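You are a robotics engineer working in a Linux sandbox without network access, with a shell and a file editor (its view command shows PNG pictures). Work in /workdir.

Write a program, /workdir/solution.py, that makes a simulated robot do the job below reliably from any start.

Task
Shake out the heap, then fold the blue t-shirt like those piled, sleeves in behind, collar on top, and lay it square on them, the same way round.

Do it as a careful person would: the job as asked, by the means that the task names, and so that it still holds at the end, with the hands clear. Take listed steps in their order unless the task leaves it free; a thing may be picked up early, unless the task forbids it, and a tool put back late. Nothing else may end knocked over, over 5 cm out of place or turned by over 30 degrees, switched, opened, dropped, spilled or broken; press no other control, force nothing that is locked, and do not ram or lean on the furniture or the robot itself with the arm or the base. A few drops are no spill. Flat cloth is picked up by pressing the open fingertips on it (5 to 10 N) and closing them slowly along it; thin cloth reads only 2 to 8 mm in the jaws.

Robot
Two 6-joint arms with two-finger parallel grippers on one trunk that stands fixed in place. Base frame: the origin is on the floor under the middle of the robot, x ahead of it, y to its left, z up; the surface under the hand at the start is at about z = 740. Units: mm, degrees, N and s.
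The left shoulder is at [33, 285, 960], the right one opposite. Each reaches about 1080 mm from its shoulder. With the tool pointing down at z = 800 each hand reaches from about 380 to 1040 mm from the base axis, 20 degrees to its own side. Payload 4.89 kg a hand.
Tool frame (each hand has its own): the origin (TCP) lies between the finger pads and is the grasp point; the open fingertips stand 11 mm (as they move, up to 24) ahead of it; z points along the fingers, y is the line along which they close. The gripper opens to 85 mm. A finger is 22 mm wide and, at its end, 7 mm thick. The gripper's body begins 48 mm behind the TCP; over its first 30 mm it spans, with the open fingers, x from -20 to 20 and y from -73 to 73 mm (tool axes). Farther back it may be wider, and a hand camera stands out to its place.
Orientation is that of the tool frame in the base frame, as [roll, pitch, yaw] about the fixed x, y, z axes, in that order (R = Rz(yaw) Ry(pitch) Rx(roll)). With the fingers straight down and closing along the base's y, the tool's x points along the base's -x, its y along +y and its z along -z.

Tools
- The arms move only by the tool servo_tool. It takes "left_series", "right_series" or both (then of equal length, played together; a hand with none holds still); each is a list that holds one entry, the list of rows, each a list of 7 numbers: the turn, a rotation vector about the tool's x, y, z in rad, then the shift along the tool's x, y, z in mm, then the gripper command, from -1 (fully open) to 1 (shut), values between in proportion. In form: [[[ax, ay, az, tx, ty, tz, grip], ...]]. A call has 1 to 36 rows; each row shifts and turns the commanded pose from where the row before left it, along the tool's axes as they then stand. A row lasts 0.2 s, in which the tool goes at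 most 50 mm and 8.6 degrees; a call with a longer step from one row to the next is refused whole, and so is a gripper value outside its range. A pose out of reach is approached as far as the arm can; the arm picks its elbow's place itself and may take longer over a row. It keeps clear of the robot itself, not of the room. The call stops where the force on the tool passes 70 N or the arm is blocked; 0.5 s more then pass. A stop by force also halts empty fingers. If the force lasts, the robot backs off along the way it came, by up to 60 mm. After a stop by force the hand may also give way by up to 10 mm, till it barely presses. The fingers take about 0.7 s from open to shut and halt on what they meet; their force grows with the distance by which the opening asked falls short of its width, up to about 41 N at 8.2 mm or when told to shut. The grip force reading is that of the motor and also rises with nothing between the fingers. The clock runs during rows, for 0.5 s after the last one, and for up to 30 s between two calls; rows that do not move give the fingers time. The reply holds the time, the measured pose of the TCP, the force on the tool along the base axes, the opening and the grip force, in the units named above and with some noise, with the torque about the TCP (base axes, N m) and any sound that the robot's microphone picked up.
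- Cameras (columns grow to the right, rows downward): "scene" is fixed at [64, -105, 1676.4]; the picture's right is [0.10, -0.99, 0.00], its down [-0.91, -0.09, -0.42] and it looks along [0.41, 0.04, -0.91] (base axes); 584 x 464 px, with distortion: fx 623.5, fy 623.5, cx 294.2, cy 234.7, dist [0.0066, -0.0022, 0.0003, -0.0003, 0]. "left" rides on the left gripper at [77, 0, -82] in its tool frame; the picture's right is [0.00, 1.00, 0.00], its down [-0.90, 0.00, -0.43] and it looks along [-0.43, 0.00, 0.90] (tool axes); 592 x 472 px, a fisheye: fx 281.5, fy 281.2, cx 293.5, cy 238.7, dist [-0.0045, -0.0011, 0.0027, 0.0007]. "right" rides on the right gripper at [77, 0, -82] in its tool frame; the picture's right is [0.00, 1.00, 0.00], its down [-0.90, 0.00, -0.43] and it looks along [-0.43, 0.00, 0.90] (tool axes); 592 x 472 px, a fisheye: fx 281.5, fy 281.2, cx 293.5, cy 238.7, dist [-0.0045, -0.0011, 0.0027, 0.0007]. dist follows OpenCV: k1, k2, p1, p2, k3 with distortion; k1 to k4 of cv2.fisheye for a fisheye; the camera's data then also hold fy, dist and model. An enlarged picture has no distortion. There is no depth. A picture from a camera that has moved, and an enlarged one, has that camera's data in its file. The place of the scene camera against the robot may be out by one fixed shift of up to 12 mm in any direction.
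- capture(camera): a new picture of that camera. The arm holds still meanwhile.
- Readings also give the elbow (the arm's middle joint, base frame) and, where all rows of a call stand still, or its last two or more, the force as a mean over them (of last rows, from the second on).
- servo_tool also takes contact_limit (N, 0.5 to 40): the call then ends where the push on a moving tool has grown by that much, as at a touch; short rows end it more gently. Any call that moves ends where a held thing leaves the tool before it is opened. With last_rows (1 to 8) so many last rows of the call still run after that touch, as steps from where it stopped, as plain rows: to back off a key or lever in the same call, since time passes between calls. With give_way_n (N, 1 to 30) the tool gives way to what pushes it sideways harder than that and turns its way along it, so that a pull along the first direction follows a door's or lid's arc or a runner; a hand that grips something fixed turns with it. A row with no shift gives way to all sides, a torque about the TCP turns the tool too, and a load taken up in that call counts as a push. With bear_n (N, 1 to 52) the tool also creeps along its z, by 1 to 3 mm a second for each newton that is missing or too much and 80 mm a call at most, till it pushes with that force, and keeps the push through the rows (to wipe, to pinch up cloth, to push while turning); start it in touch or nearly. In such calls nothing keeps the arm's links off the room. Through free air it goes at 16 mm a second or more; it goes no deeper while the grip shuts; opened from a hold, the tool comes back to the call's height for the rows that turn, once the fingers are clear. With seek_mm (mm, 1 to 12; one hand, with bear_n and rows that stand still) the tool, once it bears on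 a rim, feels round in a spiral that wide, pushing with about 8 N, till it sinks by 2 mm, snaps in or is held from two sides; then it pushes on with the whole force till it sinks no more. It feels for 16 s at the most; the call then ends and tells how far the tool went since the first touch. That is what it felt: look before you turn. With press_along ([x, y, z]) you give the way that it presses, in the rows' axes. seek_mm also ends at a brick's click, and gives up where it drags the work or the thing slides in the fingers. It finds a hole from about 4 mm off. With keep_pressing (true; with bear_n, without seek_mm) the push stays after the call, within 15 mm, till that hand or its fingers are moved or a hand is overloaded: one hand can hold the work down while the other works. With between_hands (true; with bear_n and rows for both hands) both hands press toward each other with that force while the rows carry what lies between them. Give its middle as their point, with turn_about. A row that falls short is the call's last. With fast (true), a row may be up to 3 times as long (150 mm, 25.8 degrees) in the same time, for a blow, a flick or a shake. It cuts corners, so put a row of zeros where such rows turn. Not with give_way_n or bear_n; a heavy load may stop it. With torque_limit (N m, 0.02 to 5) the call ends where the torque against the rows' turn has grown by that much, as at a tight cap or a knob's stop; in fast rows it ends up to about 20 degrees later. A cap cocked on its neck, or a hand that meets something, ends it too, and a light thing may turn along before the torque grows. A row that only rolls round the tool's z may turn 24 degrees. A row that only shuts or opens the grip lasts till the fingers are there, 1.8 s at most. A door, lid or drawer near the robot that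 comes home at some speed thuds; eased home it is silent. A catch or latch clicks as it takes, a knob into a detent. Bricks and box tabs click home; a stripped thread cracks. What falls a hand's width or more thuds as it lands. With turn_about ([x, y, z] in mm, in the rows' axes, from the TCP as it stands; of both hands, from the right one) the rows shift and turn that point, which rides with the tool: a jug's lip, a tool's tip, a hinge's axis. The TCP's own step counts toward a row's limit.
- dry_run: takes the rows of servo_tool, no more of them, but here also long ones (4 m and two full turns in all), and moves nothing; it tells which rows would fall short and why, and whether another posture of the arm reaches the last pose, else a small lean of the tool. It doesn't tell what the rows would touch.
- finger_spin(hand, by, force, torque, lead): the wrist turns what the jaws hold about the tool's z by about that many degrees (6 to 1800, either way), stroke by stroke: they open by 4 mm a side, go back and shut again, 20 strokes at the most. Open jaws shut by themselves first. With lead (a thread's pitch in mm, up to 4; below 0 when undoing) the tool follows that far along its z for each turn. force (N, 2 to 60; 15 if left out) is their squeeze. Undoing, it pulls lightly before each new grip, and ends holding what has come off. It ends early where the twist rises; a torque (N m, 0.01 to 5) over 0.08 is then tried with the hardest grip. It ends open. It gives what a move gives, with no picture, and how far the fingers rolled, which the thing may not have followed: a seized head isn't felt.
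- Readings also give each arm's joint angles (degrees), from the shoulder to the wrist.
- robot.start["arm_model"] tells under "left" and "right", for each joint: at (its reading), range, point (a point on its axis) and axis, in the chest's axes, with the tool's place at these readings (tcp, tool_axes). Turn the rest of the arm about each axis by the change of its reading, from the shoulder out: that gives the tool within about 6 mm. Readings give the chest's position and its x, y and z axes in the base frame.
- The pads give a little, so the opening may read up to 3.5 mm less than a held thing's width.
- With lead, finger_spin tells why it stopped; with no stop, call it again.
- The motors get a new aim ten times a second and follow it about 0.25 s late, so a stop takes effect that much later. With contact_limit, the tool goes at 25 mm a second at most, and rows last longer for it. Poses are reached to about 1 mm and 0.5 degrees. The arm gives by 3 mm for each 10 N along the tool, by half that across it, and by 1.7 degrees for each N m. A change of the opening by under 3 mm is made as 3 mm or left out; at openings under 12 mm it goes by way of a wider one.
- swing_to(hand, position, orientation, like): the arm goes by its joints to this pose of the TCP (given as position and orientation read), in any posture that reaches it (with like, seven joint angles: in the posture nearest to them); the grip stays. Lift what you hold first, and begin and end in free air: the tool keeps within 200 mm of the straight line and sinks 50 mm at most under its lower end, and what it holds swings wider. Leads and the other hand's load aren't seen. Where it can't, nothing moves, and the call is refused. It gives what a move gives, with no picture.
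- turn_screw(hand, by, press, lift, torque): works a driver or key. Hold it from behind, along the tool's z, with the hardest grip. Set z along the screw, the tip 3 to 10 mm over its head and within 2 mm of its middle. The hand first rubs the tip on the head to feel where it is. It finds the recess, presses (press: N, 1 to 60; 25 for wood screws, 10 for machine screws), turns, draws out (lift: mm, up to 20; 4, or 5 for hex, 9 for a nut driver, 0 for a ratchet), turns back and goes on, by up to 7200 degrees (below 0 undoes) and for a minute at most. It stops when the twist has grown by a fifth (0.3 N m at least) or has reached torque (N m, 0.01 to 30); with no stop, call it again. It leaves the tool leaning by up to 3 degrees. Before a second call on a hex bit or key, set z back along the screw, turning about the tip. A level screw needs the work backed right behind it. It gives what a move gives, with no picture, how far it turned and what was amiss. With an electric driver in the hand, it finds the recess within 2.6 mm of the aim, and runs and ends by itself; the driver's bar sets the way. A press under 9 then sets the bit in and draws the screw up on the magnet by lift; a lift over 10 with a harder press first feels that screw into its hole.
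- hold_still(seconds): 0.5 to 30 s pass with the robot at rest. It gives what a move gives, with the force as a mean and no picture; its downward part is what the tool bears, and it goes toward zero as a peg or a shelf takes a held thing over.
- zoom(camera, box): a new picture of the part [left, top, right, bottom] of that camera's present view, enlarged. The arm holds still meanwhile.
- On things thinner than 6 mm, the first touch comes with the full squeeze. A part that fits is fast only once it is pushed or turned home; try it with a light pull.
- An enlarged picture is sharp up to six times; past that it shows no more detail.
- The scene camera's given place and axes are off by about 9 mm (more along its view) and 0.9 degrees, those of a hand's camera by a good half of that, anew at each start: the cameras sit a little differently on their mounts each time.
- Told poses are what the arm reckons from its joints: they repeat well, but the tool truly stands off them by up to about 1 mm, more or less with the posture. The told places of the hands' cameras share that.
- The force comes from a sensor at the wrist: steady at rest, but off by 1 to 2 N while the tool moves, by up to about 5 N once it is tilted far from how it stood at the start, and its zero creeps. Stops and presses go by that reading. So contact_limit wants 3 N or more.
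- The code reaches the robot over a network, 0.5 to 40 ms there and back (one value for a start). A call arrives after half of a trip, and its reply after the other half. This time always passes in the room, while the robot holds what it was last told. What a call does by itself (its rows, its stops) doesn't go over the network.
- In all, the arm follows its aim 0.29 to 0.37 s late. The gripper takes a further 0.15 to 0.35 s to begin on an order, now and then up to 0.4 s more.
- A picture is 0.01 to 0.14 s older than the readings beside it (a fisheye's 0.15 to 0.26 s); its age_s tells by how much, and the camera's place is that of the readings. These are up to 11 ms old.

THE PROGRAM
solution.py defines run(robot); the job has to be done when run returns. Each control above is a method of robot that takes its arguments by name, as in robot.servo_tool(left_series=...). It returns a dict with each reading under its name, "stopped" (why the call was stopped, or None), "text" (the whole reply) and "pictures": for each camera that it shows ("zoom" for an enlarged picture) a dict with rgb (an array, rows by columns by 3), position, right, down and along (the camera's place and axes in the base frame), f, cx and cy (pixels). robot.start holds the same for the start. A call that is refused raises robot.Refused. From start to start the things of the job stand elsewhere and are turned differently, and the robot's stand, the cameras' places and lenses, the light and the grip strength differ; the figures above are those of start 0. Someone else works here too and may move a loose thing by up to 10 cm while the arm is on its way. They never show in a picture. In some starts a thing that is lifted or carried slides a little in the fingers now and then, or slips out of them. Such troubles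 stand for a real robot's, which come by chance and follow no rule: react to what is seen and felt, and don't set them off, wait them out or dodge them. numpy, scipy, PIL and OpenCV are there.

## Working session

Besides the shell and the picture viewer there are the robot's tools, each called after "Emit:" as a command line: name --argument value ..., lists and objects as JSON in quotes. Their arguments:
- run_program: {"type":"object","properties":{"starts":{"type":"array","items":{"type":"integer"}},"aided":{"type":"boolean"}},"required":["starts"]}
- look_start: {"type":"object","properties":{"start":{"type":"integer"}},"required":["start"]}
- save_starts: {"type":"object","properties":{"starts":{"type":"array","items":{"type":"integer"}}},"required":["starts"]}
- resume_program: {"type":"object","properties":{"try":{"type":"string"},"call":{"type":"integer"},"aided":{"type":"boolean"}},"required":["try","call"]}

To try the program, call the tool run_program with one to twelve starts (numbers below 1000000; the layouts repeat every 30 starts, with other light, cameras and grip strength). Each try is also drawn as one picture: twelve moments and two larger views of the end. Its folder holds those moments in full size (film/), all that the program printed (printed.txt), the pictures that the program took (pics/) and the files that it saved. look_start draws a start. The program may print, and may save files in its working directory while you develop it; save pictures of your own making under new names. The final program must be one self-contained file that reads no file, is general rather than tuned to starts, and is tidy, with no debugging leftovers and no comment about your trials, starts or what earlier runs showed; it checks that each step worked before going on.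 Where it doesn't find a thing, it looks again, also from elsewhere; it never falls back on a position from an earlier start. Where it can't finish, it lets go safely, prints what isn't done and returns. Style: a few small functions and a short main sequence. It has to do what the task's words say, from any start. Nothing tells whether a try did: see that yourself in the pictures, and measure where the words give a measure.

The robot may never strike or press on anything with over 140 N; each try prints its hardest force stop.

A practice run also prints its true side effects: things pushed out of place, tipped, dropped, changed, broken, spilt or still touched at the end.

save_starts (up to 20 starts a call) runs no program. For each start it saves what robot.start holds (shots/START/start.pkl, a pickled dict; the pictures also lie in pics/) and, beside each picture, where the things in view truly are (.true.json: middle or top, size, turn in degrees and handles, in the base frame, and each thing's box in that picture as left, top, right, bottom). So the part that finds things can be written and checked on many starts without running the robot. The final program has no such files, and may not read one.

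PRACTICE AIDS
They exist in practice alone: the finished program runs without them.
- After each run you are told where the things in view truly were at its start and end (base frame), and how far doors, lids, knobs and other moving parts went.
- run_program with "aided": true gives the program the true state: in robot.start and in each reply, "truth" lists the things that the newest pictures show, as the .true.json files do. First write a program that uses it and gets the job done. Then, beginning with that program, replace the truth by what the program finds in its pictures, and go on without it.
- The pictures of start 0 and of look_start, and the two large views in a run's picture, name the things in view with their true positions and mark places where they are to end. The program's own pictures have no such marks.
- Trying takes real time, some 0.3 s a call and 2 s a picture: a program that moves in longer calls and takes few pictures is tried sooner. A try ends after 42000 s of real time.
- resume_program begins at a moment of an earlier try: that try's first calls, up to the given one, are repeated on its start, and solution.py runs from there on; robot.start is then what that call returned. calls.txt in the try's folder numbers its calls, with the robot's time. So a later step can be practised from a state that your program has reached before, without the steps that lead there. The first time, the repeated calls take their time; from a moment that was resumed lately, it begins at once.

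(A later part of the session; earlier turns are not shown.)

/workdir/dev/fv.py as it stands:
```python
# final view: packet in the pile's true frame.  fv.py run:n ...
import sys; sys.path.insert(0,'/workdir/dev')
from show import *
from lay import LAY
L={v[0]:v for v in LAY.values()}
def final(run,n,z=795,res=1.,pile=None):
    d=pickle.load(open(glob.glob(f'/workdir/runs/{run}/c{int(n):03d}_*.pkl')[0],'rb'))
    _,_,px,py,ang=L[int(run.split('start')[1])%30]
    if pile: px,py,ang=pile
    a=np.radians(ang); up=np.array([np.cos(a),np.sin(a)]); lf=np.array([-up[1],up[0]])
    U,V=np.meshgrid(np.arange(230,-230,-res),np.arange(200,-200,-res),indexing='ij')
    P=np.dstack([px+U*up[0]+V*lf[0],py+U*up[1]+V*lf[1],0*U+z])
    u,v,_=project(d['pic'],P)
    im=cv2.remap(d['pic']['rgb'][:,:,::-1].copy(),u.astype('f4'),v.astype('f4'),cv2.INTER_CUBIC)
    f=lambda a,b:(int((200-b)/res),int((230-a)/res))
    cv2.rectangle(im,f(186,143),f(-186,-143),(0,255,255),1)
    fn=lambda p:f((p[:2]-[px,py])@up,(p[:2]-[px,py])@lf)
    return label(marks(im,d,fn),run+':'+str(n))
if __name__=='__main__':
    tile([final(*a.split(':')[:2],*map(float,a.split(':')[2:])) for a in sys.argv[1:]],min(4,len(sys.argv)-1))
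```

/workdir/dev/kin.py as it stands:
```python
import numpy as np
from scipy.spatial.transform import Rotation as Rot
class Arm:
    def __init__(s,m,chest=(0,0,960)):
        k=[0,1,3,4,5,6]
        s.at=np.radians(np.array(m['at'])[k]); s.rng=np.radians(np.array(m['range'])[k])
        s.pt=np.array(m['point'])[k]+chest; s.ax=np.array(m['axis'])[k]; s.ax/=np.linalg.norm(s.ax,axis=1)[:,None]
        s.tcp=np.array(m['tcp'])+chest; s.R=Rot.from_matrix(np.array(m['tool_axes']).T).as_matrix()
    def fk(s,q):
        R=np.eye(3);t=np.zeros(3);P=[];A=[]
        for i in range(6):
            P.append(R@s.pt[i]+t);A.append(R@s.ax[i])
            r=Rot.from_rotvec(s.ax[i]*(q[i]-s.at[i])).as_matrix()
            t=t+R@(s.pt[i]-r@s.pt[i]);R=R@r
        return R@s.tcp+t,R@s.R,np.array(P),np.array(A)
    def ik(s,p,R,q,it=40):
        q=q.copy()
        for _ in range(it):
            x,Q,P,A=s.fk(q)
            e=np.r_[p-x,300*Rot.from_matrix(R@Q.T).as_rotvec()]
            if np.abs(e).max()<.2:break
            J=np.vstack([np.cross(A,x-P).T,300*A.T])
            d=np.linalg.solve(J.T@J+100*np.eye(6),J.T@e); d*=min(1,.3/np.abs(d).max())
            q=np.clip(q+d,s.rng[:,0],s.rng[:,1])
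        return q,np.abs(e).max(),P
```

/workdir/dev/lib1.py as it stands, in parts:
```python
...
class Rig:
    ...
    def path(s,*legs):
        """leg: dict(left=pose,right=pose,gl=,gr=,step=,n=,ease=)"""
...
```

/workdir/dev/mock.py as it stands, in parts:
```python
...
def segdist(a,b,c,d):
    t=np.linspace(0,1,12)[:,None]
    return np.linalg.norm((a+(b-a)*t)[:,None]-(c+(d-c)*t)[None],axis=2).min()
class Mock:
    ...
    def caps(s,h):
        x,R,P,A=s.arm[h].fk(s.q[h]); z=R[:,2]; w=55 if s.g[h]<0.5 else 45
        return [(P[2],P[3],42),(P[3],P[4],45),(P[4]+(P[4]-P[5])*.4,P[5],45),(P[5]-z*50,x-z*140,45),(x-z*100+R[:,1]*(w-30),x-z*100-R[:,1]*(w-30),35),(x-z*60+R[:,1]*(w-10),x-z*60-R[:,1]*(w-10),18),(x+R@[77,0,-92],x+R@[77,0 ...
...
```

View /workdir/out/m1.png

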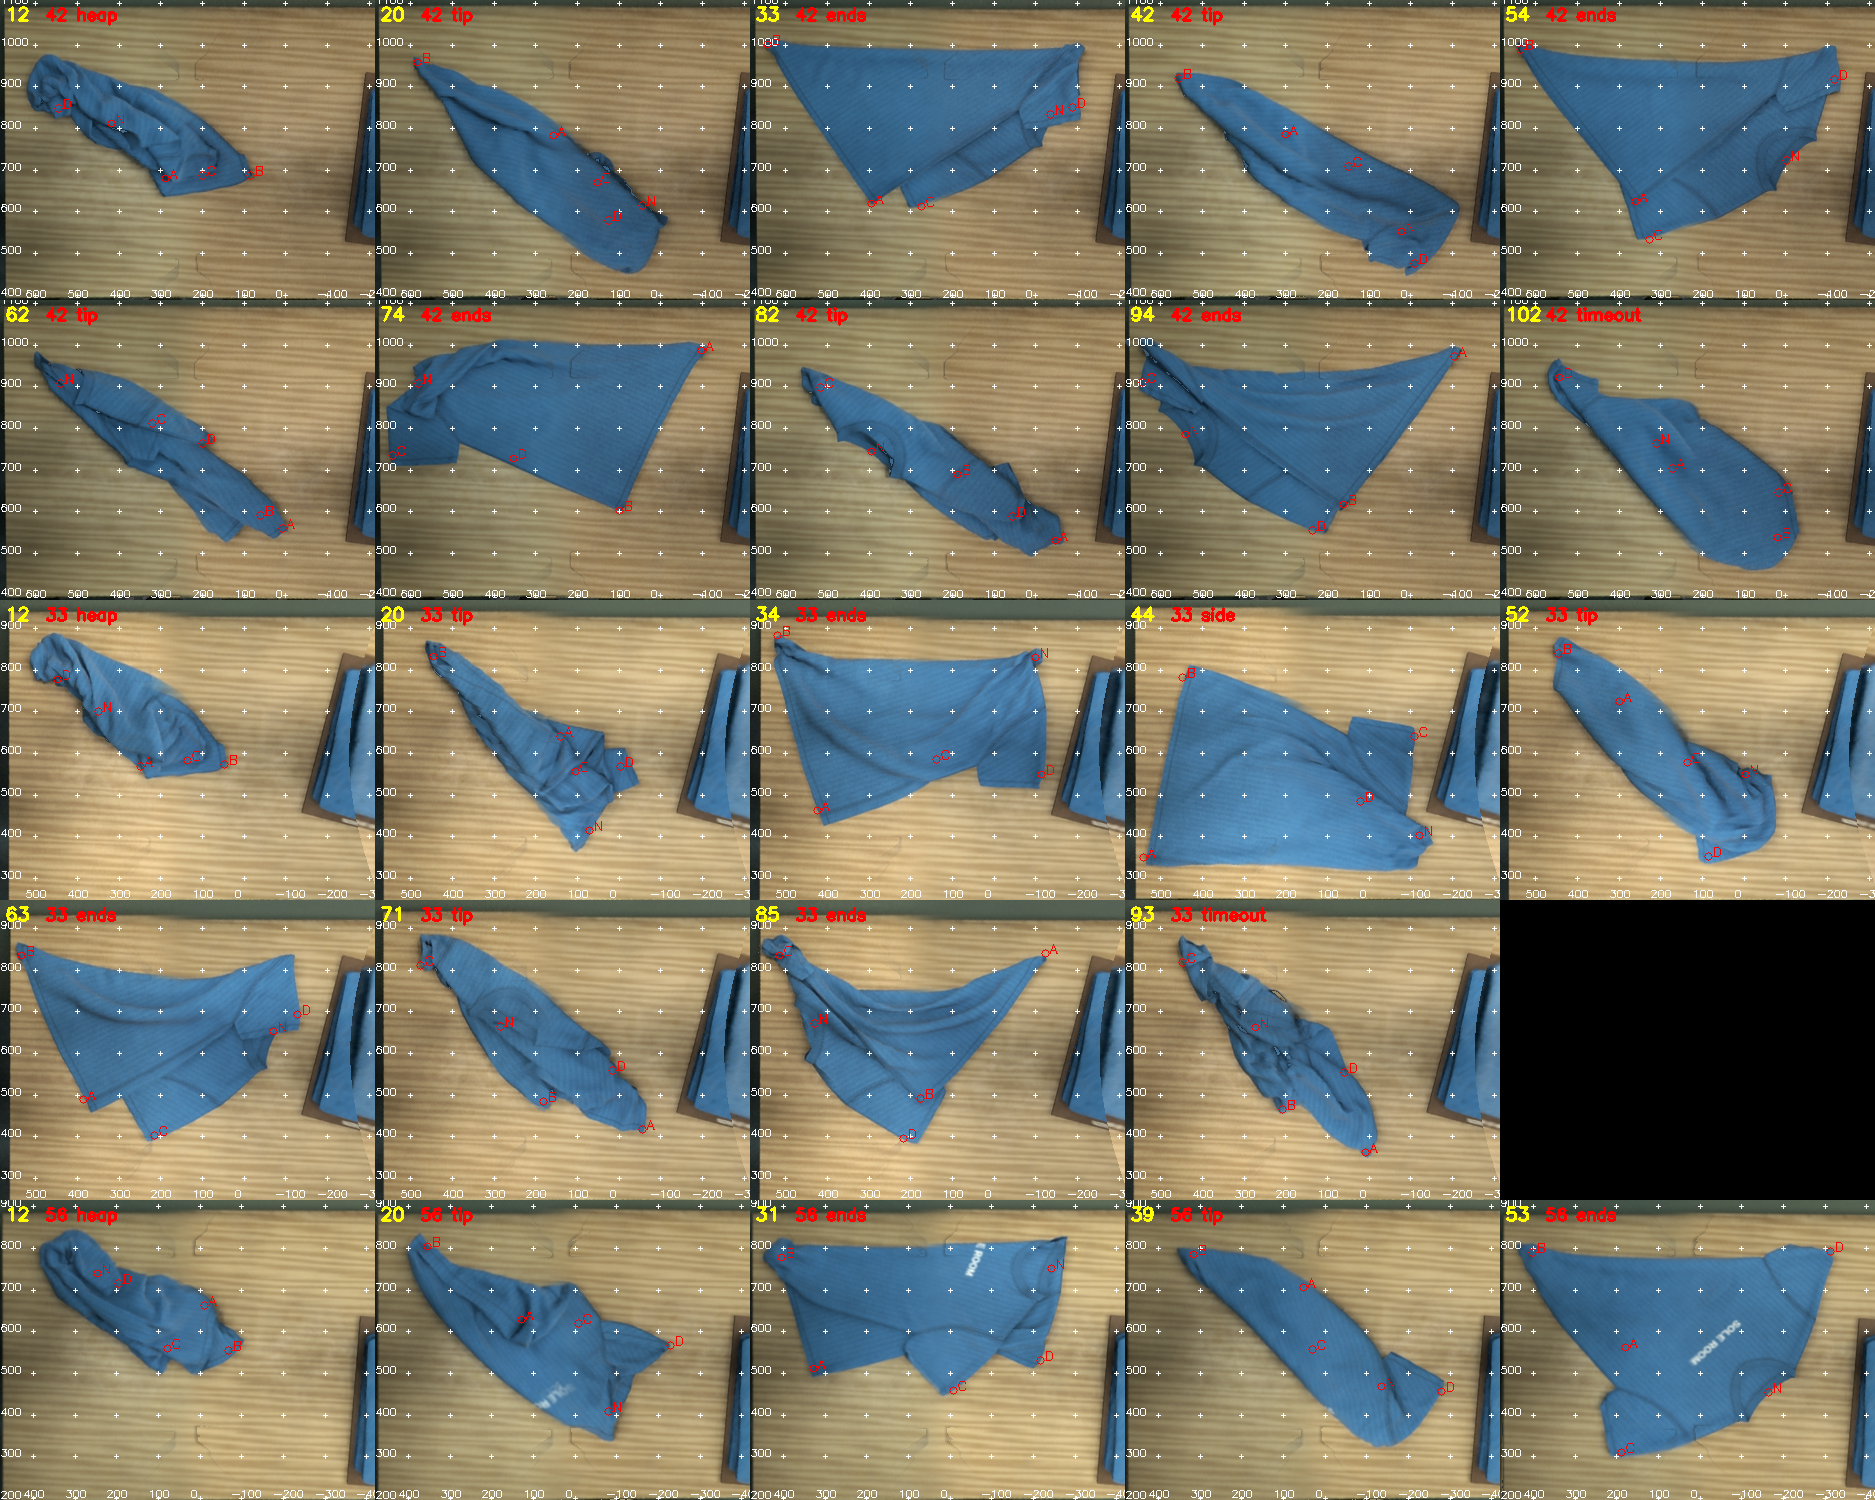

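View /workdir/out/m.png

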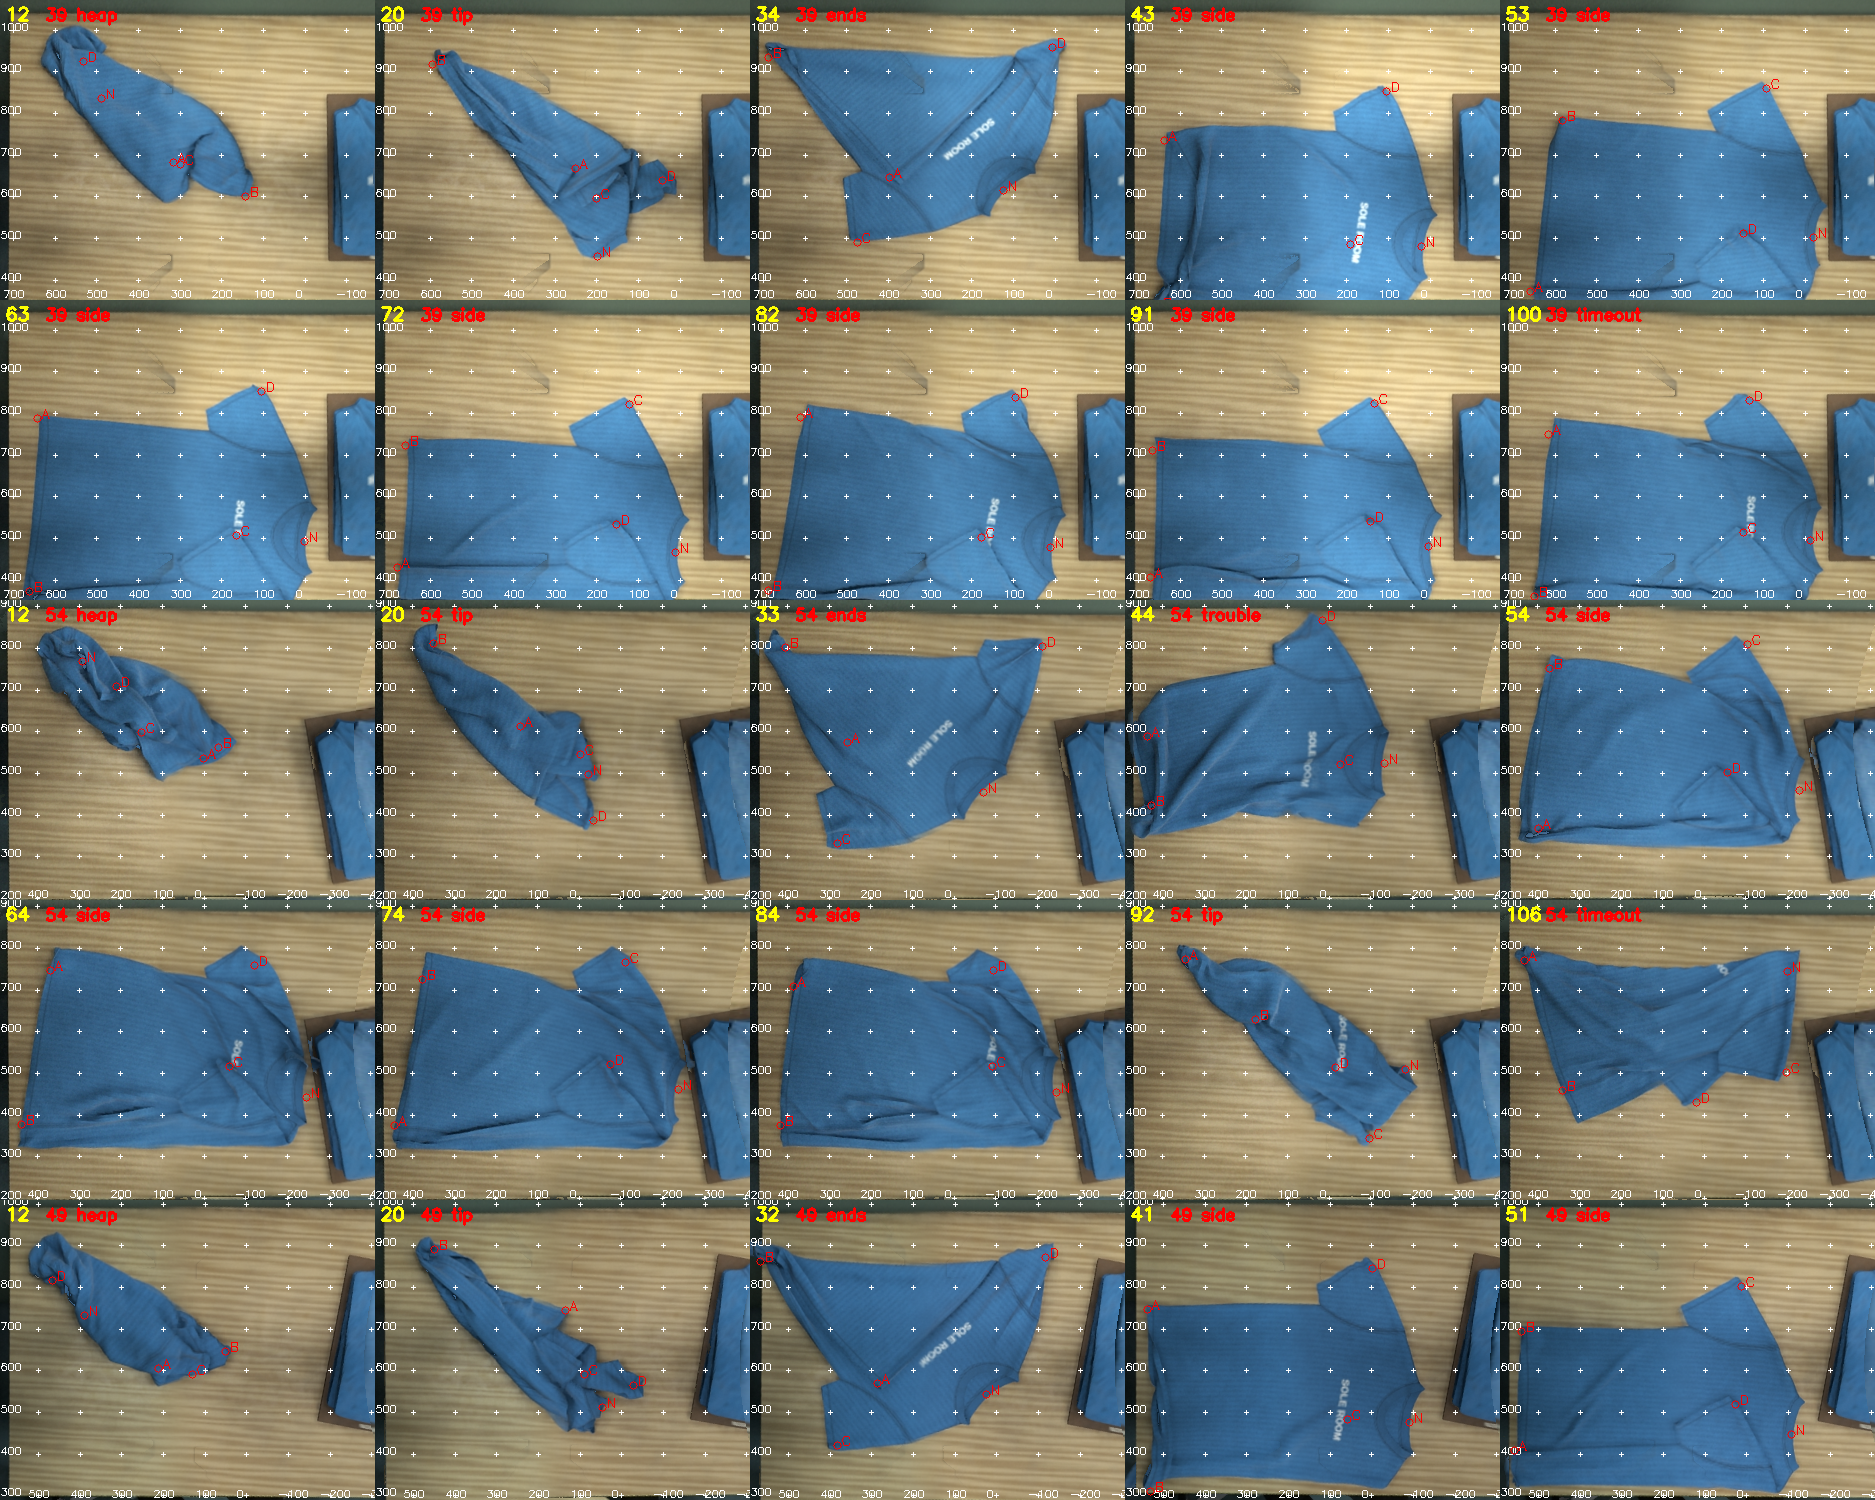

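```bash
cd /workdir; tail -32 runs/017_start49/log.txt | cut -c1-200; tail -42 runs/017_start56/log.txt | head -30| cut -c1-200; cat dev/v.py; python dev/fv.py 017_start49:73:787 017_start49:85:800; cp out/m.png out/m1.png; ls runs/017_start49/*.pkl | tail -12;  ls runs/017_start56/*.pkl | tail -22
```

```text
#65 rows 8 t=133.7 (+2.3) real 91 |l [ 583  -74 1048] F[-0.1 -0.2 -0.1] w4.1 |r [ 332  -55 1048] F[ 0.1 -0.4 -0.5] w4.8 
#66 cap left
#67 cap right [[400, 275, 749], [524, 254, 759], [637, -76, 848], [271, -33, 857]] [451.0, -76.0, 1045.0] 0.32
hem due [466.4 250.4] held 70.0 overhang 43.83
hem seen [467.  271.3]
#68 rows 10 t=136.5 (+2.8) real 145 |l [593 236 789] F[-0.7  0.   0.3] w4.4 |r [340 255 788] F[ 0.4 -0.7  0.7] w5.2 
#69 rows 9 t=140.3 (+3.8) real 147 |l [ 620  360 1104] F[-0.3 -1.2  0. ] w85.1 |r [ 620  -14 1103] F[-0.4 -0.1  0.1] w85.1 
#70 cap left
#71 cap right [[401, 283, 745], [525, 262, 754], [625, 74, 744], [330, 114, 751]] [469.0, 287.0, 745.0] 0.29
=== look ['heap', 'tip', 'ends', 'side', 'near side', 'far side', 'half'] extent 421.69 128.07 area 100096
strip [458.9 302.9] 91.46 len 349.99 w [289.5 333.1] bulge 7.17 letters 2132.0 off 14.24
#72 rows 5 t=142.1 (+1.8) real 7 |r [ 632 -353 1145] F[-0.5  0.   0.1] w85.1 
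#73 cap right [[401, 283, 745], [525, 262, 754], [625, 74, 744], [330, 114, 751]] [469.0, 287.0, 745.0] 0.29
pile [ 645.  -362.4] -10.86 352.16 279.11 pins {'left': array([335.6, 244.7]), 'right': array([585. , 251.1])} variant 1
#74 rows 11 t=146.0 (+3.9) real 93 |l [340 248 784] F[-0.3  0.5  1.5] w70.3 |r [588 250 783] F[-0.1 -0.1  0.4] w70.3 
#75 rows 3 t=147.3 (+1.3) real 81 |l [342 244 764] F[-0.7 -1.2  9.1] w71.0 |r [590 251 764] F[-0.8 -0.8  5.4] w70.7 
press left 738.8 7.6 right 738.3 5.0
#76 rows 13 t=151.3 (+4.0) real 341 |l [344 212 773] F[ 0.2  4.9 18.1] w10.4 |r [591 218 772] F[-0.7  2.8  9.3] w7.0 
#77 rows 16 t=155.3 (+4.0) real 266 |l [ 496 -204 1104] F[ 0.2 -0.6 -0.8] w8.9 |r [ 448 -454 1107] F[-0.4  0.7 -0.4] w6.7 
snap over pile
#78 cap scene
#79 rows 13 t=158.6 (+3.3) real 243 |l [ 733 -248  827] F[ 1.6 -1.2  4.2] w8.9 |r [ 690 -502  827] F[0.7 0.5 1.5] w6.7 
snap landed
#80 cap scene
#81 cap left
#82 cap right [[746, -314, 813], [724, -456, 817], [545, -496, 777], [636, -225, 796]] [748.0, -382.0, 824.0] 0.26
#83 rows 18 t=163.2 (+4.6) real 203 |l [ 621  361 1105] F[-0.1 -0.7 -0.2] w85.1 |r [ 636 -363 1143] F[-0.1 -0.1  0.1] w85.1 
snap end
#84 cap left
#85 cap right [[778, -324, 789], [742, -454, 798], [545, -497, 777], [638, -224, 796]] [765.0, -390.0, 790.0] 0.28
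#86 cap scene
finished ['heap', 'tip', 'ends', 'side', 'near side', 'far side', 'half', 'pile'] 7074.93
#88 cap left
#89 cap right [[378, 299, 750], [528, 279, 746], [593, 146, 760], [447, 87, 744]] [463.0, 304.0, 749.0] 0.28
=== look ['heap', 'tip', 'ends', 'tip', 'ends', 'side', 'near side', 'far side', 'half'] extent 422.58 130.78 area 98980
strip [461.5 317.6] 85.89 len 334.31 w [291.7 338.6] bulge 3.47 letters 2452.0 off -11.49
#90 rows 5 t=183.6 (+2.7) real 8 |r [ 419 -519 1145] F[0.1 0.  0.2] w84.7 
#91 cap right [[378, 299, 750], [528, 279, 746], [593, 146, 760], [447, 87, 744]] [463.0, 304.0, 749.0] 0.28
pile [ 425.4 -520.6] -3.56 352.75 278.43 pins {'left': array([332. , 271.8]), 'right': array([583.1, 253.8])} variant 1
#92 rows 13 t=186.9 (+3.3) real 29 |l [340 272 782] F[-0.8  0.5  1.5] w70.4 |r [587 255 784] F[ 1.1 -0.6  0.2] w70.0 
#93 rows 3 t=188.2 (+1.3) real 66 |l [340 271 765] F[-2.  -0.3  8.4] w71.7 |r [589 253 764] F[0.  0.  4.1] w70.4 
press left 739.3 6.9 right 738.6 3.9
#94 rows 13 t=191.4 (+3.2) real 213 |l [338 237 773] F[ 0.   4.  16.4] w7.5 |r [587 221 772] F[0.  2.6 9.5] w10.9 
#95 rows 17 t=195.8 (+4.4) real 272 |l [ 257 -378 1092] F[ 0.4  0.4 -1.1] w6.8 |r [ 277 -573 1090] F[ 0.4 -0.3 -0.7] w9.5 
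snap over pile
#96 cap scene
#97 rows 14 t=197.2 (+1.4) real 79 |l [ 257 -380 1072] F[ 1.  -0.3 -0.4] w6.8 |r [ 259 -608 1068] F[ 0.6 -0.3 -1. ] w9.5 
snap landed
#98 cap scene
#99 cap left
#100 cap right [[267, -395, 1057], [282, -564, 1037], [246, -628, 953], [248, -501, 877]] [292.0, -490.0, 1055.0] 0.08
#101 rows 18 t=199.8 (+2.6) real 132 |l [ 309 -384 1060] F[ 0.9 -1.5 -0.6] w78.5 |r [ 312 -612 1055] F[ 0.6 -2.7 -0.4] w77.9 stopped in row 10 (left hand): the arm was blocked (arm near the other arm)
TROUBLE stopped in row 10 (left hand): the arm was blocked (arm near the other arm); the commanded pose is now the measured one
snap trouble
#102 cap scene
#103 rows 2 t=201.5 (+1.7) real 10 |l [ 309 -382 1059] F[ 0.6 -0.3  0.3] w40.1 |r [ 311 -611 1056] F[ 0.4 -0.6 -0.3] w40.1 
#104 rows 10 t=205.0 (+3.5) real 14 |l [ 573  248 1102] F[0.3 0.3 0.5] w84.7 |r [ 571 -202 1104] F[ 0.6 -0.9 -0.2] w85.3 
#105 cap left
#106 cap right [[328, -445, 855], [305, -509, 826], [278, -630, 829], [300, -478, 792]] [302.0, -503.0, 809.0] 0.15
=== look ['heap', 'tip', 'ends', 'tip', 'ends', 'side', 'near side', 'far side', 'half', 'trouble'] extent 295.33 95.44 area 9620
TROUBLE the shirt is not in view
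snap trouble
import sys; sys.path.insert(0,'/workdir/dev')
from show import *
run=sys.argv[1]; ims=[]
for a in sys.argv[3:]:
    d=pickle.load(open(glob.glob(f'/workdir/runs/{run}/c{int(a):03d}_*.pkl')[0],'rb'))
    ims.append(label(raw(d,flip='scene' not in glob.glob(f'/workdir/runs/{run}/c{int(a):03d}_*.pkl')[0]),a))
tile(ims,int(sys.argv[2]))
runs/017_start49/c066_left.pkl
runs/017_start49/c067_right.pkl
runs/017_start49/c070_left.pkl
runs/017_start49/c071_right.pkl
runs/017_start49/c073_right.pkl
runs/017_start49/c078_scene.pkl
runs/017_start49/c080_scene.pkl
runs/017_start49/c081_left.pkl
runs/017_start49/c082_right.pkl
runs/017_start49/c084_left.pkl
runs/017_start49/c085_right.pkl
runs/017_start49/c086_scene.pkl
runs/017_start56/c061_left.pkl
runs/017_start56/c062_right.pkl
runs/017_start56/c071_left.pkl
runs/017_start56/c072_right.pkl
runs/017_start56/c078_left.pkl
runs/017_start56/c079_right.pkl
runs/017_start56/c084_left.pkl
runs/017_start56/c085_right.pkl
runs/017_start56/c088_left.pkl
runs/017_start56/c089_right.pkl
runs/017_start56/c091_right.pkl
runs/017_start56/c096_scene.pkl
runs/017_start56/c098_scene.pkl
runs/017_start56/c099_left.pkl
runs/017_start56/c100_right.pkl
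runs/017_start56/c102_scene.pkl
runs/017_start56/c105_left.pkl
runs/017_start56/c106_right.pkl
runs/017_start56/c107_scene.pkl
runs/017_start56/c110_left.pkl
runs/017_start56/c111_right.pkl
runs/017_start56/c112_scene.pkl
```

View /workdir/out/m1.png

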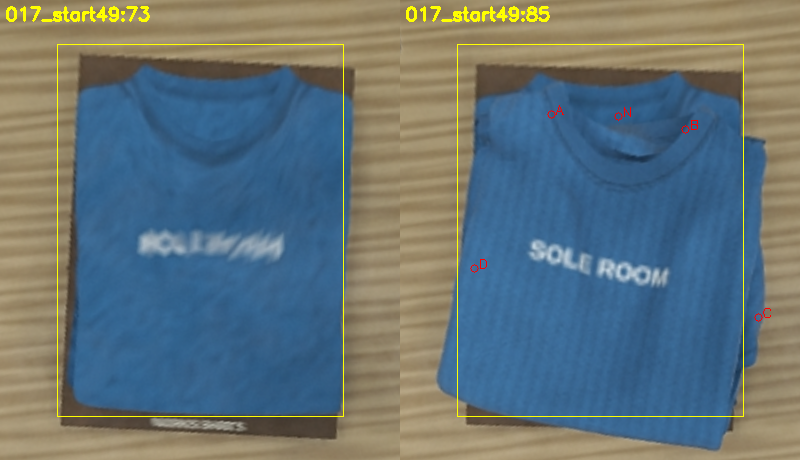

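```bash
cd /workdir; awk '/^#(95|97|101)$/{p=1} /^#(96|98|102|103)$/{p=0} p' runs/017_start56/texts.txt | cut -c1-400 | grep -v "^truth" | head -80; cat dev/mock.py; cat dev/m8.py
```

```text
#95
time: 195.8
left_position: [256.7, -378.2, 1091.7]
left_orientation: [178.1, 4.6, 86.4]
left_force: [0.4, 0.4, -1.1]
left_torque: [-0.05, 0.04, 0.04]
left_grip_width: 6.8
left_grasp_force: 14.3
left_joint angles: [66.7, 45.7, 0.0, 34.5, 85.2, 89.6, -26.9]
left_elbow: [174.0, 138.0, 1257.1]
right_position: [277.3, -572.8, 1090.1]
right_orientation: [179.9, 0.2, 95.3]
right_force: [0.4, -0.3, -0.7]
right_torque: [0.02, 0.05, 0.06]
right_grip_width: 9.5
right_grasp_force: 19.0
right_joint angles: [-65.4, -38.0, 0.0, 122.7, 84.9, 90.0, 19.2]
right_elbow: [-42.8, -179.0, 1295.2]
right hand out of reach, approached as far as the arm can: row 14 (row 14: the arm would meet the other arm; short by 76.0 mm and 9.0 degrees)
left joints allow a turn about the tool's z of: [140.0, -200.0]
right joints allow a turn about the tool's z of: [150.0, -190.0]
chest position: [0.0, -0.0, 960.1]
chest axes: [[1.0, 0.0, 0.0], [0.0, 1.0, 0.0], [0.0, 0.0, 1.0]]
#97
time: 197.2
left_position: [256.8, -379.7, 1071.7]
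left_orientation: [178.5, 3.1, 86.5]
left_force: [1.0, -0.3, -0.4]
left_torque: [0.02, 0.01, 0.02]
left_grip_width: 6.8
left_grasp_force: 14.9
left_joint angles: [66.8, 47.0, 0.0, 34.6, 85.0, 89.9, -26.6]
left_elbow: [175.9, 132.0, 1249.9]
left hand out of reach, approached as far as the arm can: row 3 (row 3: the arm would meet the other arm; short by 11.0 mm and 1.0 degrees)
right_position: [259.0, -607.5, 1068.2]
right_orientation: [-179.8, -0.1, 90.5]
right_force: [0.6, -0.3, -1.0]
right_torque: [0.04, 0.06, 0.08]
right_grip_width: 9.5
right_grasp_force: 18.2
right_joint angles: [-72.5, -36.5, 0.0, 125.2, 88.6, 90.2, 17.0]
right_elbow: [-9.0, -176.8, 1302.0]
right hand out of reach, approached as far as the arm can: row 3 (row 3: the arm would meet the other arm; short by 20.0 mm and 2.0 degrees)
left joints allow a turn about the tool's z of: [40.0, 0.0]
right joints allow a turn about the tool's z of: [150.0, -190.0]
chest position: [0.0, -0.1, 960.1]
chest axes: [[1.0, 0.0, 0.0], [0.0, 1.0, 0.0], [0.0, 0.0, 1.0]]
#101
time: 199.8
left_position: [309.0, -383.6, 1059.9]
left_orientation: [177.0, 4.8, 86.4]
left_force: [0.9, -1.5, -0.6]
left_torque: [0.16, 0.07, -0.02]
left_grip_width: 78.5
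left_grasp_force: 0.0
left_joint angles: [63.7, 48.2, 0.0, 34.8, 88.7, 90.2, -29.8]
left_elbow: [194.1, 132.9, 1244.0]
left hand out of reach, approached as far as the arm can: row 9 (row 9: the arm would meet the other arm; short by 6.0 mm and 0.0 degrees)
right_position: [312.2, -611.5, 1055.4]
right_orientation: [179.9, 0.0, 90.7]
right_force: [0.6, -2.7, -0.4]
right_torque: [0.3, 0.07, -0.01]
right_grip_width: 77.9
right_grasp_force: 0.1
right_joint angles: [-62.3, -28.9, 0.0, 123.9, 95.1, 89.9, 27.0]
right_elbow: [-29.0, -235.1, 1331.9]
left joints allow a turn about the tool's z of: [140.0, -200.0]
right joints allow a turn about the tool's z of: [140.0, -200.0]
chest position: [0.4, -0.8, 959.9]
chest axes: [[1.0, 0.0, -0.0006], [0.0, 1.0, 0.0012], [0.0006, -0.0012, 1.0]]
stops so far: 1
stopped in row 10 (left hand): the arm was blocked (arm near the other arm); the commanded pose is now the measured one
import pickle,sys,json,numpy as np
sys.path.insert(0,'/workdir/dev')
from kin import *
def segdist(a,b,c,d):
    t=np.linspace(0,1,12)[:,None]
    return np.linalg.norm((a+(b-a)*t)[:,None]-(c+(d-c)*t)[None],axis=2).min()
class Mock:
    mock=True
    class Refused(Exception): pass
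    def __init__(s,start,truthfn=None):
        s.start=pickle.load(open(f'/workdir/shots/{start}/start.pkl','rb'))
        s.start['truth']=sum([json.load(open(f'/workdir/shots/{start}/pics/000_{c}.true.json'))['things'] for c in('scene','left','right')],[])
        s.arm={h:Arm(s.start['arm_model'][h]) for h in('left','right')}
        s.q={h:s.arm[h].at.copy() for h in s.arm}; s.t=0; s.g={h:-1 for h in s.arm}; s.truthfn=truthfn; s.issues=[]; s.n=0
    def reply(s):
        r=dict(time=round(s.t,1),stopped=None,text='',pictures={})
        for h in s.arm:
            x,R,_,_=s.arm[h].fk(s.q[h])
            r[h+'_position']=list(x); r[h+'_orientation']=list(Rot.from_matrix(R).as_euler('xyz',degrees=True))
            r[h+'_force']=[0,0,0]; r[h+'_grip_width']=max(4,(1-s.g[h])*42.5); r[h+'_grasp_force']=0
            r[h+'_joint angles']=list(np.degrees(np.insert(s.q[h],2,0)))
        return r
    def caps(s,h):
        x,R,P,A=s.arm[h].fk(s.q[h]); z=R[:,2]; w=55 if s.g[h]<0.5 else 45
        return [(P[2],P[3],42),(P[3],P[4],45),(P[4]+(P[4]-P[5])*.4,P[5],45),(P[5]-z*50,x-z*140,45),(x-z*100+R[:,1]*(w-30),x-z*100-R[:,1]*(w-30),35),(x-z*60+R[:,1]*(w-10),x-z*60-R[:,1]*(w-10),18),(x+R@[77,0,-92],x+R@[77,0,-100],22),(x,x-z*50,8)]
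    def servo_tool(s,left_series=None,right_series=None,fast=False,**kw):
        s.n+=1
        ser={h:v[0] for h,v in(('left',left_series),('right',right_series)) if v}
        T={h:s.arm[h].fk(s.q[h])[:2] for h in ser}; k=3 if fast else 1; bad={}
        N=len(next(iter(ser.values()))); assert N<=36
        for i in range(N):
            for h in ser:
                r=np.array(ser[h][i]); p,R=T[h]
                if np.linalg.norm(r[3:6])>50*k or np.degrees(np.linalg.norm(r[:3]))>8.6*k: bad[h+' step']=(i,r.round(2).tolist())
                T[h]=p+R@r[3:6],R@Rot.from_rotvec(r[:3]).as_matrix()
                q,e,P=s.arm[h].ik(*T[h],s.q[h])
                if np.degrees(np.abs(q-s.q[h]).max())>40: bad[h+' speed']=(i,np.degrees(q-s.q[h]).round().tolist())
                s.q[h]=q; s.g[h]=r[6]
                if e>2: bad[h+' reach']=(i,round(e),T[h][0].round().tolist(),np.degrees(q).round().tolist())
                low=[min(a[2],b[2])-w for a,b,w in s.caps(h)[:-1]]
                if min(low)<745: bad[h+' low']=(i,np.round(low).tolist())
            L,Rr=s.caps('left'),s.caps('right')
            d=min((segdist(a,b,c,e)-w-v,j,k2) for j,(a,b,w) in enumerate(L) for k2,(c,e,v) in enumerate(Rr))
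            if d[0]<32 and d[0]<bad.get('near',(0,(99,)))[1][0]: bad['near']=(i,(round(d[0]),*d[1:]))
            if getattr(s,'bench',None):
                w=max(max(a[1],c[1])+r for a,c,r in L[:7])+15-s.bench.left
                f=max(max(a[0],c[0])+r for a,c,r in L+Rr)-s.bench.far
                if w>125 and w>bad.get('shelf',(0,0))[1]: bad['shelf']=(i,round(w))
                if f>-12 and f>bad.get('wall',(0,0))[1]: bad['wall']=(i,round(f))
            for h in ser:
                if abs(np.degrees(s.q[h][2]))>152: bad[h+' elbow']=(i,round(np.degrees(s.q[h][2])))
            s.t+=.2
        s.t+=.5
        if bad and not(N<3 and s.issues) and not (N==10 and s.issues and s.issues[-1][0]>=s.n-2): s.issues.append((s.n,bad)); import traceback; print('   !!!',[f.name for f in traceback.extract_stack()[1:-4] if f.name not in('go','play')],bad)
        return s.reply()
    def capture(s,camera):
        s.n+=1
        r=s.reply(); r['pictures']={camera:s.start['pictures'][camera]}
        if s.truthfn: r['truth']=s.truthfn(s,r)
        return r
    def zoom(s,camera,box):
        r=s.capture(camera); r['pictures']['zoom']=r['pictures'][camera]; return r
# kinematic check of all handling steps on every layout, with made-up cloth
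import sys,os,glob,pickle; sys.path[:0]=['/workdir','/workdir/dev']; os.chdir('/tmp')
import solution as S, numpy as np, types
from mock import Mock
S.press=lambda arms,aims,f:(arms.go(aims),aims)[1]
S.snap=lambda *a:0
S.note=lambda *a:0
NS=types.SimpleNamespace
PILE=S.Pile
def bench(s):
    S.Pile=PILE; return pickle.load(open(f'/workdir/dev/cache/bench{s}.pkl','rb'))
def strip(collar,up,L):
    st=NS(length=L,up=up,collar=collar,widths=np.array([276,276]),place=lambda o,d:collar-d*up+o*S.across(up))
    st.shirt=NS(last_cloth=lambda p,u,i:p+u*(100-22-i)); return st
def stretch(self,most):
    self.go(self.to(self.centre - S.unit(self.angle) * (self.true-self.span) / 2, span=self.true))
S.Hold.stretch=stretch
rec={}
old=S.let_go
def let_go(arms,hands,slide,*after):
    rec['p']={h:arms.pose[h][:2].copy() for h in hands}; old(arms,hands,slide,*after)
S.let_go=let_go
oldp=S.pinch
def pinch(arms,spots,*a,**k):
    oldp(arms,spots,*a,**k)
    if V: print('     pinch',{h:(S.np.round(arms.pose[h]).astype(int).tolist(),round(spots[h][1]),round(S.radius(h,spots[h][0]))) for h in spots})
S.pinch=pinch
V='v' in sys.argv[1] if __name__=='__main__' else 0
if __name__=='__main__':
  what=sys.argv[1]
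  for s in map(int,sys.argv[2:]):
    b=bench(s); m=Mock(s); m.bench=b; a=S.Arms(S.Logged(m)); a.corner=np.array([b.far,b.left]); print('==',s,b.near,b.far,b.left,round(b.pile.left))
    a.go({h: S.pose(h, (540, 260 * S.SIDE[h]), S.TABLE + 460, 0) for h in S.HANDS}); a.go(S.look_poses(b)); pl=b.pile.left
    P=b.pile; S.Pile=lambda pics:P
    if 'h' in what:
        heap=[t for t in m.start['truth'] if 'works' in t['name']][0]
        c=np.mean(np.array(heap['own_corners'])[:,:2],0) if 'own_corners' in heap else None
        S.shake_heap(a,b,NS(points=c[None])); print('  heap',c.round(),m.t)
        tipxy=np.array([max(b.near+170,450),pl+170])*.8+.2*rec['p']['left']
        S.shake_by_tip(a,b,NS(tip=lambda h,sc:tipxy,points=((tipxy+rec['p']['left'])/2)[None]),None); print('  tip',tipxy.round(),m.t)
        ends={'left':rec['p']['left'].copy(),'right':tipxy}
        S.Hold.true=760
        S.spread(a,b,S.pinch_pair(a,ends),1,dict.fromkeys(S.HANDS,20)); p=rec['p']; print('  ends',{h:p.round() for h,p in rec['p'].items()},m.t)
        S.Hold.true=650; t=m.t
        S.spread_by_side(a,b,{'right':p['right']-[10,0],'left':np.array([max(p['left'][0]-430,b.near+30,350),p['left'][1]-140])}); print('   -> side',round(m.t-t,1))
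    if 'f' in what:
        S.Hold.true=645; t=m.t; xc=max(b.near+28,350); y,sp=S.berth(b,645,{'right':55,'left':12})
        S.spread_by_side(a,b,{'right':np.array([xc+290,y-310]),'left':np.array([xc+350,y+290])},np.array([-1.,0])); p=rec['p']
        print('   -> near side',{h:q.round() for h,q in p.items()},round(m.t-t,1)); t=m.t
        collar=p['right']+[138,-40]; place=lambda o,d:collar+np.stack([o,d],-1)
        F=NS(match=NS(place=place),side=1,shirt=NS(depth=np.full(S.GRID.shape[:2],50),bench=b),hem_corner=lambda:place(214,661))
        F.sleeve=lambda:S.Flank.sleeve(F)
        S.fold_far_side(a,b,F,place(np.array([-138,-138]),np.array([50,650])),276)
        print('   -> far side',F.sleeve()-collar,round(m.t-t,1)); t=m.t
        S.Shirt=lambda *a:0
        def end_of(sh,start,way): rec['hem']=start+200*way; return rec['hem']
        S.end_of=end_of
        S.fold_in_half(a,b,strip(collar,S.unit(-90),680),360)
        print('   -> half',rec['hem'].round(),round(m.t-t,1)); t=m.t
        S.lay_on_pile(a,b,strip(rec['hem']+[0,46],S.unit(90),360)); print('   -> pile',round(m.t-t,1))
```

```bash
cd /workdir; python dev/v.py 017_start49 3 66 67 78 80 81 82; cp out/m.png out/m1.png; python dev/v.py 017_start56 3 84 85 96 98 102 107
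```

```text
(no output)
```

View /workdir/out/m1.png

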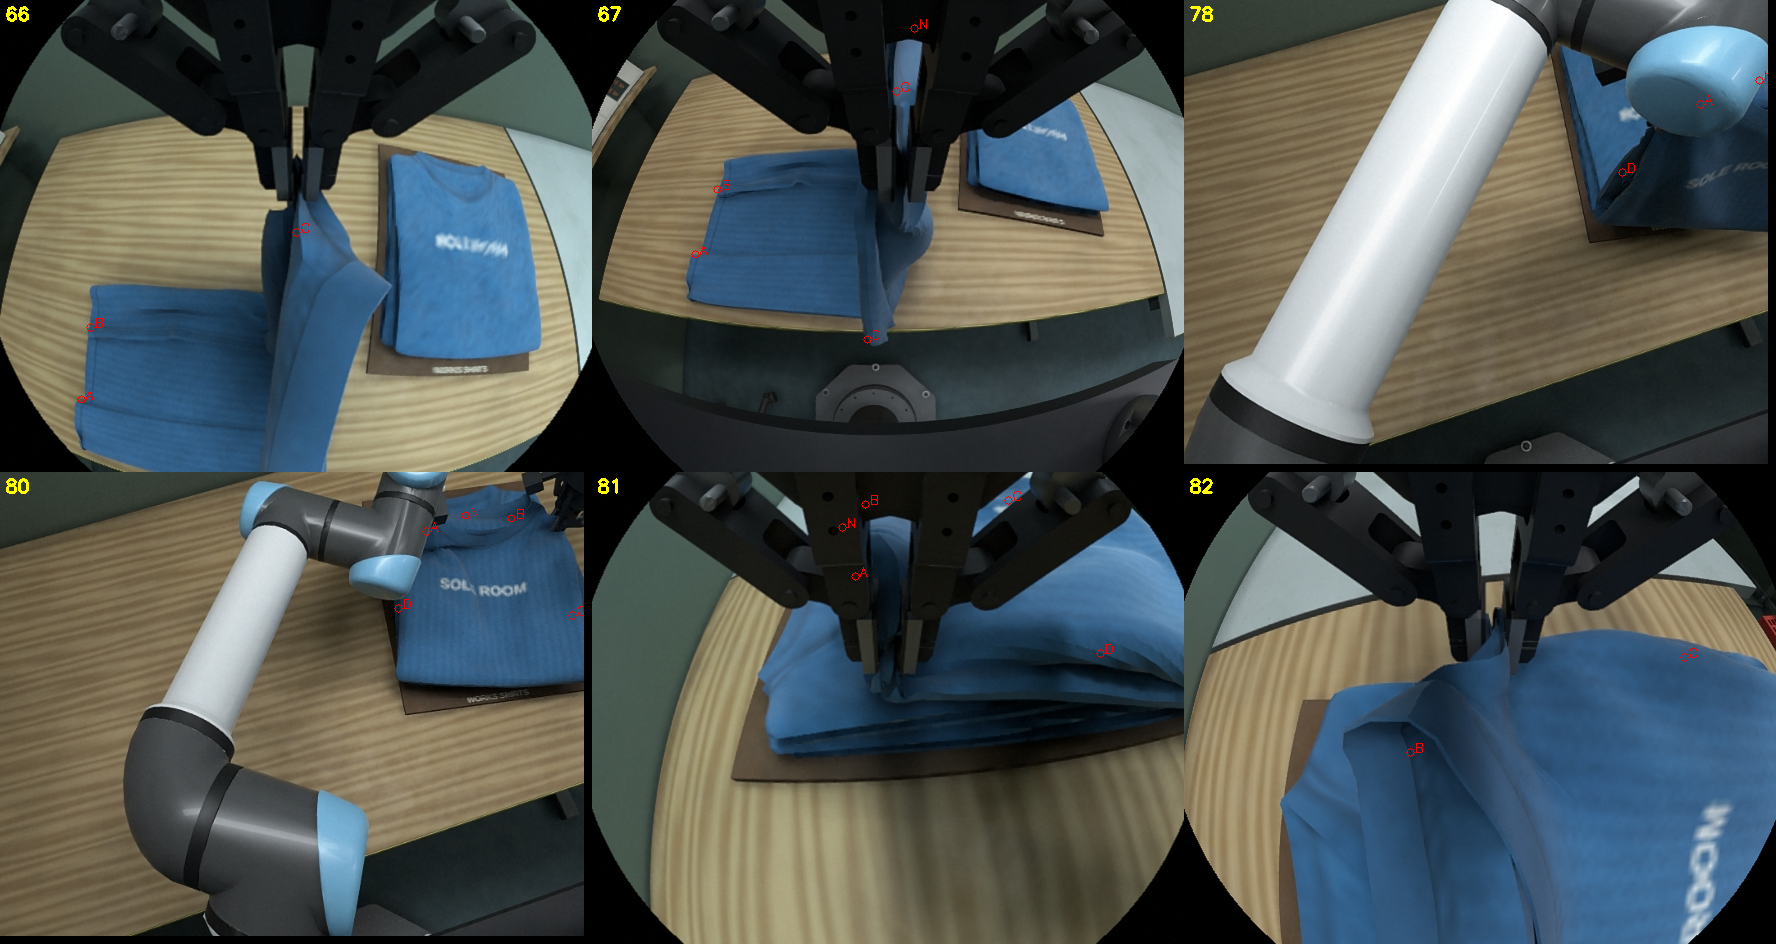

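```bash
cd /workdir; cat dev/kin.py; cat > dev/gap.py <<'EOF'
import sys,re,glob; sys.path[:0]=['/workdir','/workdir/dev']
import numpy as np
from mock import Mock,segdist
import ast
res=[]
for d in sorted(glob.glob('/workdir/runs/01[67]*')):
    s=int(d.split('start')[1])%30; m=Mock(s)
    for blk in open(d+'/texts.txt').read().split('\n#'):
        try:
            for h in('left','right'):
                q=ast.literal_eval(re.search(h+r'_joint angles: (.*)',blk)[1]); m.q[h]=np.radians(np.delete(q,2)); m.g[h]=1-float(re.search(h+r'_grip_width: (.*)',blk)[1])/42.5
        except Exception as e: continue
        L,R=m.caps('left'),m.caps('right')
        g=min((segdist(a,b,c,e)-w-v,j,k) for j,(a,b,w) in enumerate(L) for k,(c,e,v) in enumerate(R))
        flag='other arm' in blk
        if flag or g[0]<50 or 'short by' in blk: print(d[-11:],blk.split('\n')[0],np.round(g),re.findall(r'row \d+: .*?\)|blocked.*?\)',blk))
EOF
python dev/gap.py
```

```text
import numpy as np
from scipy.spatial.transform import Rotation as Rot
class Arm:
    def __init__(s,m,chest=(0,0,960)):
        k=[0,1,3,4,5,6]
        s.at=np.radians(np.array(m['at'])[k]); s.rng=np.radians(np.array(m['range'])[k])
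        s.pt=np.array(m['point'])[k]+chest; s.ax=np.array(m['axis'])[k]; s.ax/=np.linalg.norm(s.ax,axis=1)[:,None]
        s.tcp=np.array(m['tcp'])+chest; s.R=Rot.from_matrix(np.array(m['tool_axes']).T).as_matrix()
    def fk(s,q):
        R=np.eye(3);t=np.zeros(3);P=[];A=[]
        for i in range(6):
            P.append(R@s.pt[i]+t);A.append(R@s.ax[i])
            r=Rot.from_rotvec(s.ax[i]*(q[i]-s.at[i])).as_matrix()
            t=t+R@(s.pt[i]-r@s.pt[i]);R=R@r
        return R@s.tcp+t,R@s.R,np.array(P),np.array(A)
    def ik(s,p,R,q,it=40):
        q=q.copy()
        for _ in range(it):
            x,Q,P,A=s.fk(q)
            e=np.r_[p-x,300*Rot.from_matrix(R@Q.T).as_rotvec()]
            if np.abs(e).max()<.2:break
            J=np.vstack([np.cross(A,x-P).T,300*A.T])
            d=np.linalg.solve(J.T@J+100*np.eye(6),J.T@e); d*=min(1,.3/np.abs(d).max())
            q=np.clip(q+d,s.rng[:,0],s.rng[:,1])
        return q,np.abs(e).max(),P
016_start42 61 [50.  2.  3.] []
016_start42 62 [49.  2.  3.] []
016_start42 63 [49.  2.  3.] []
016_start56 61 [115.   3.   2.] ['row 11: the arm would meet the other arm; short by 39.0 mm and 4.0 degrees)', 'row 11: the arm would meet the other arm; short by 34.0 mm and 1.0 degrees)']
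016_start56 62 [114.   3.   2.] ['row 2: the arm would meet the other arm; short by 18.0 mm and 0.0 degrees)', 'row 2: the arm would meet the other arm; short by 18.0 mm and 0.0 degrees)', 'blocked (arm near the other arm)']
017_start56 95 [33.  3.  2.] ['row 14: the arm would meet the other arm; short by 76.0 mm and 9.0 degrees)']
017_start56 97 [51.  3.  2.] ['row 3: the arm would meet the other arm; short by 11.0 mm and 1.0 degrees)', 'row 3: the arm would meet the other arm; short by 20.0 mm and 2.0 degrees)']
017_start56 101 [67.  3.  2.] ['row 9: the arm would meet the other arm; short by 6.0 mm and 0.0 degrees)', 'blocked (arm near the other arm)']
```

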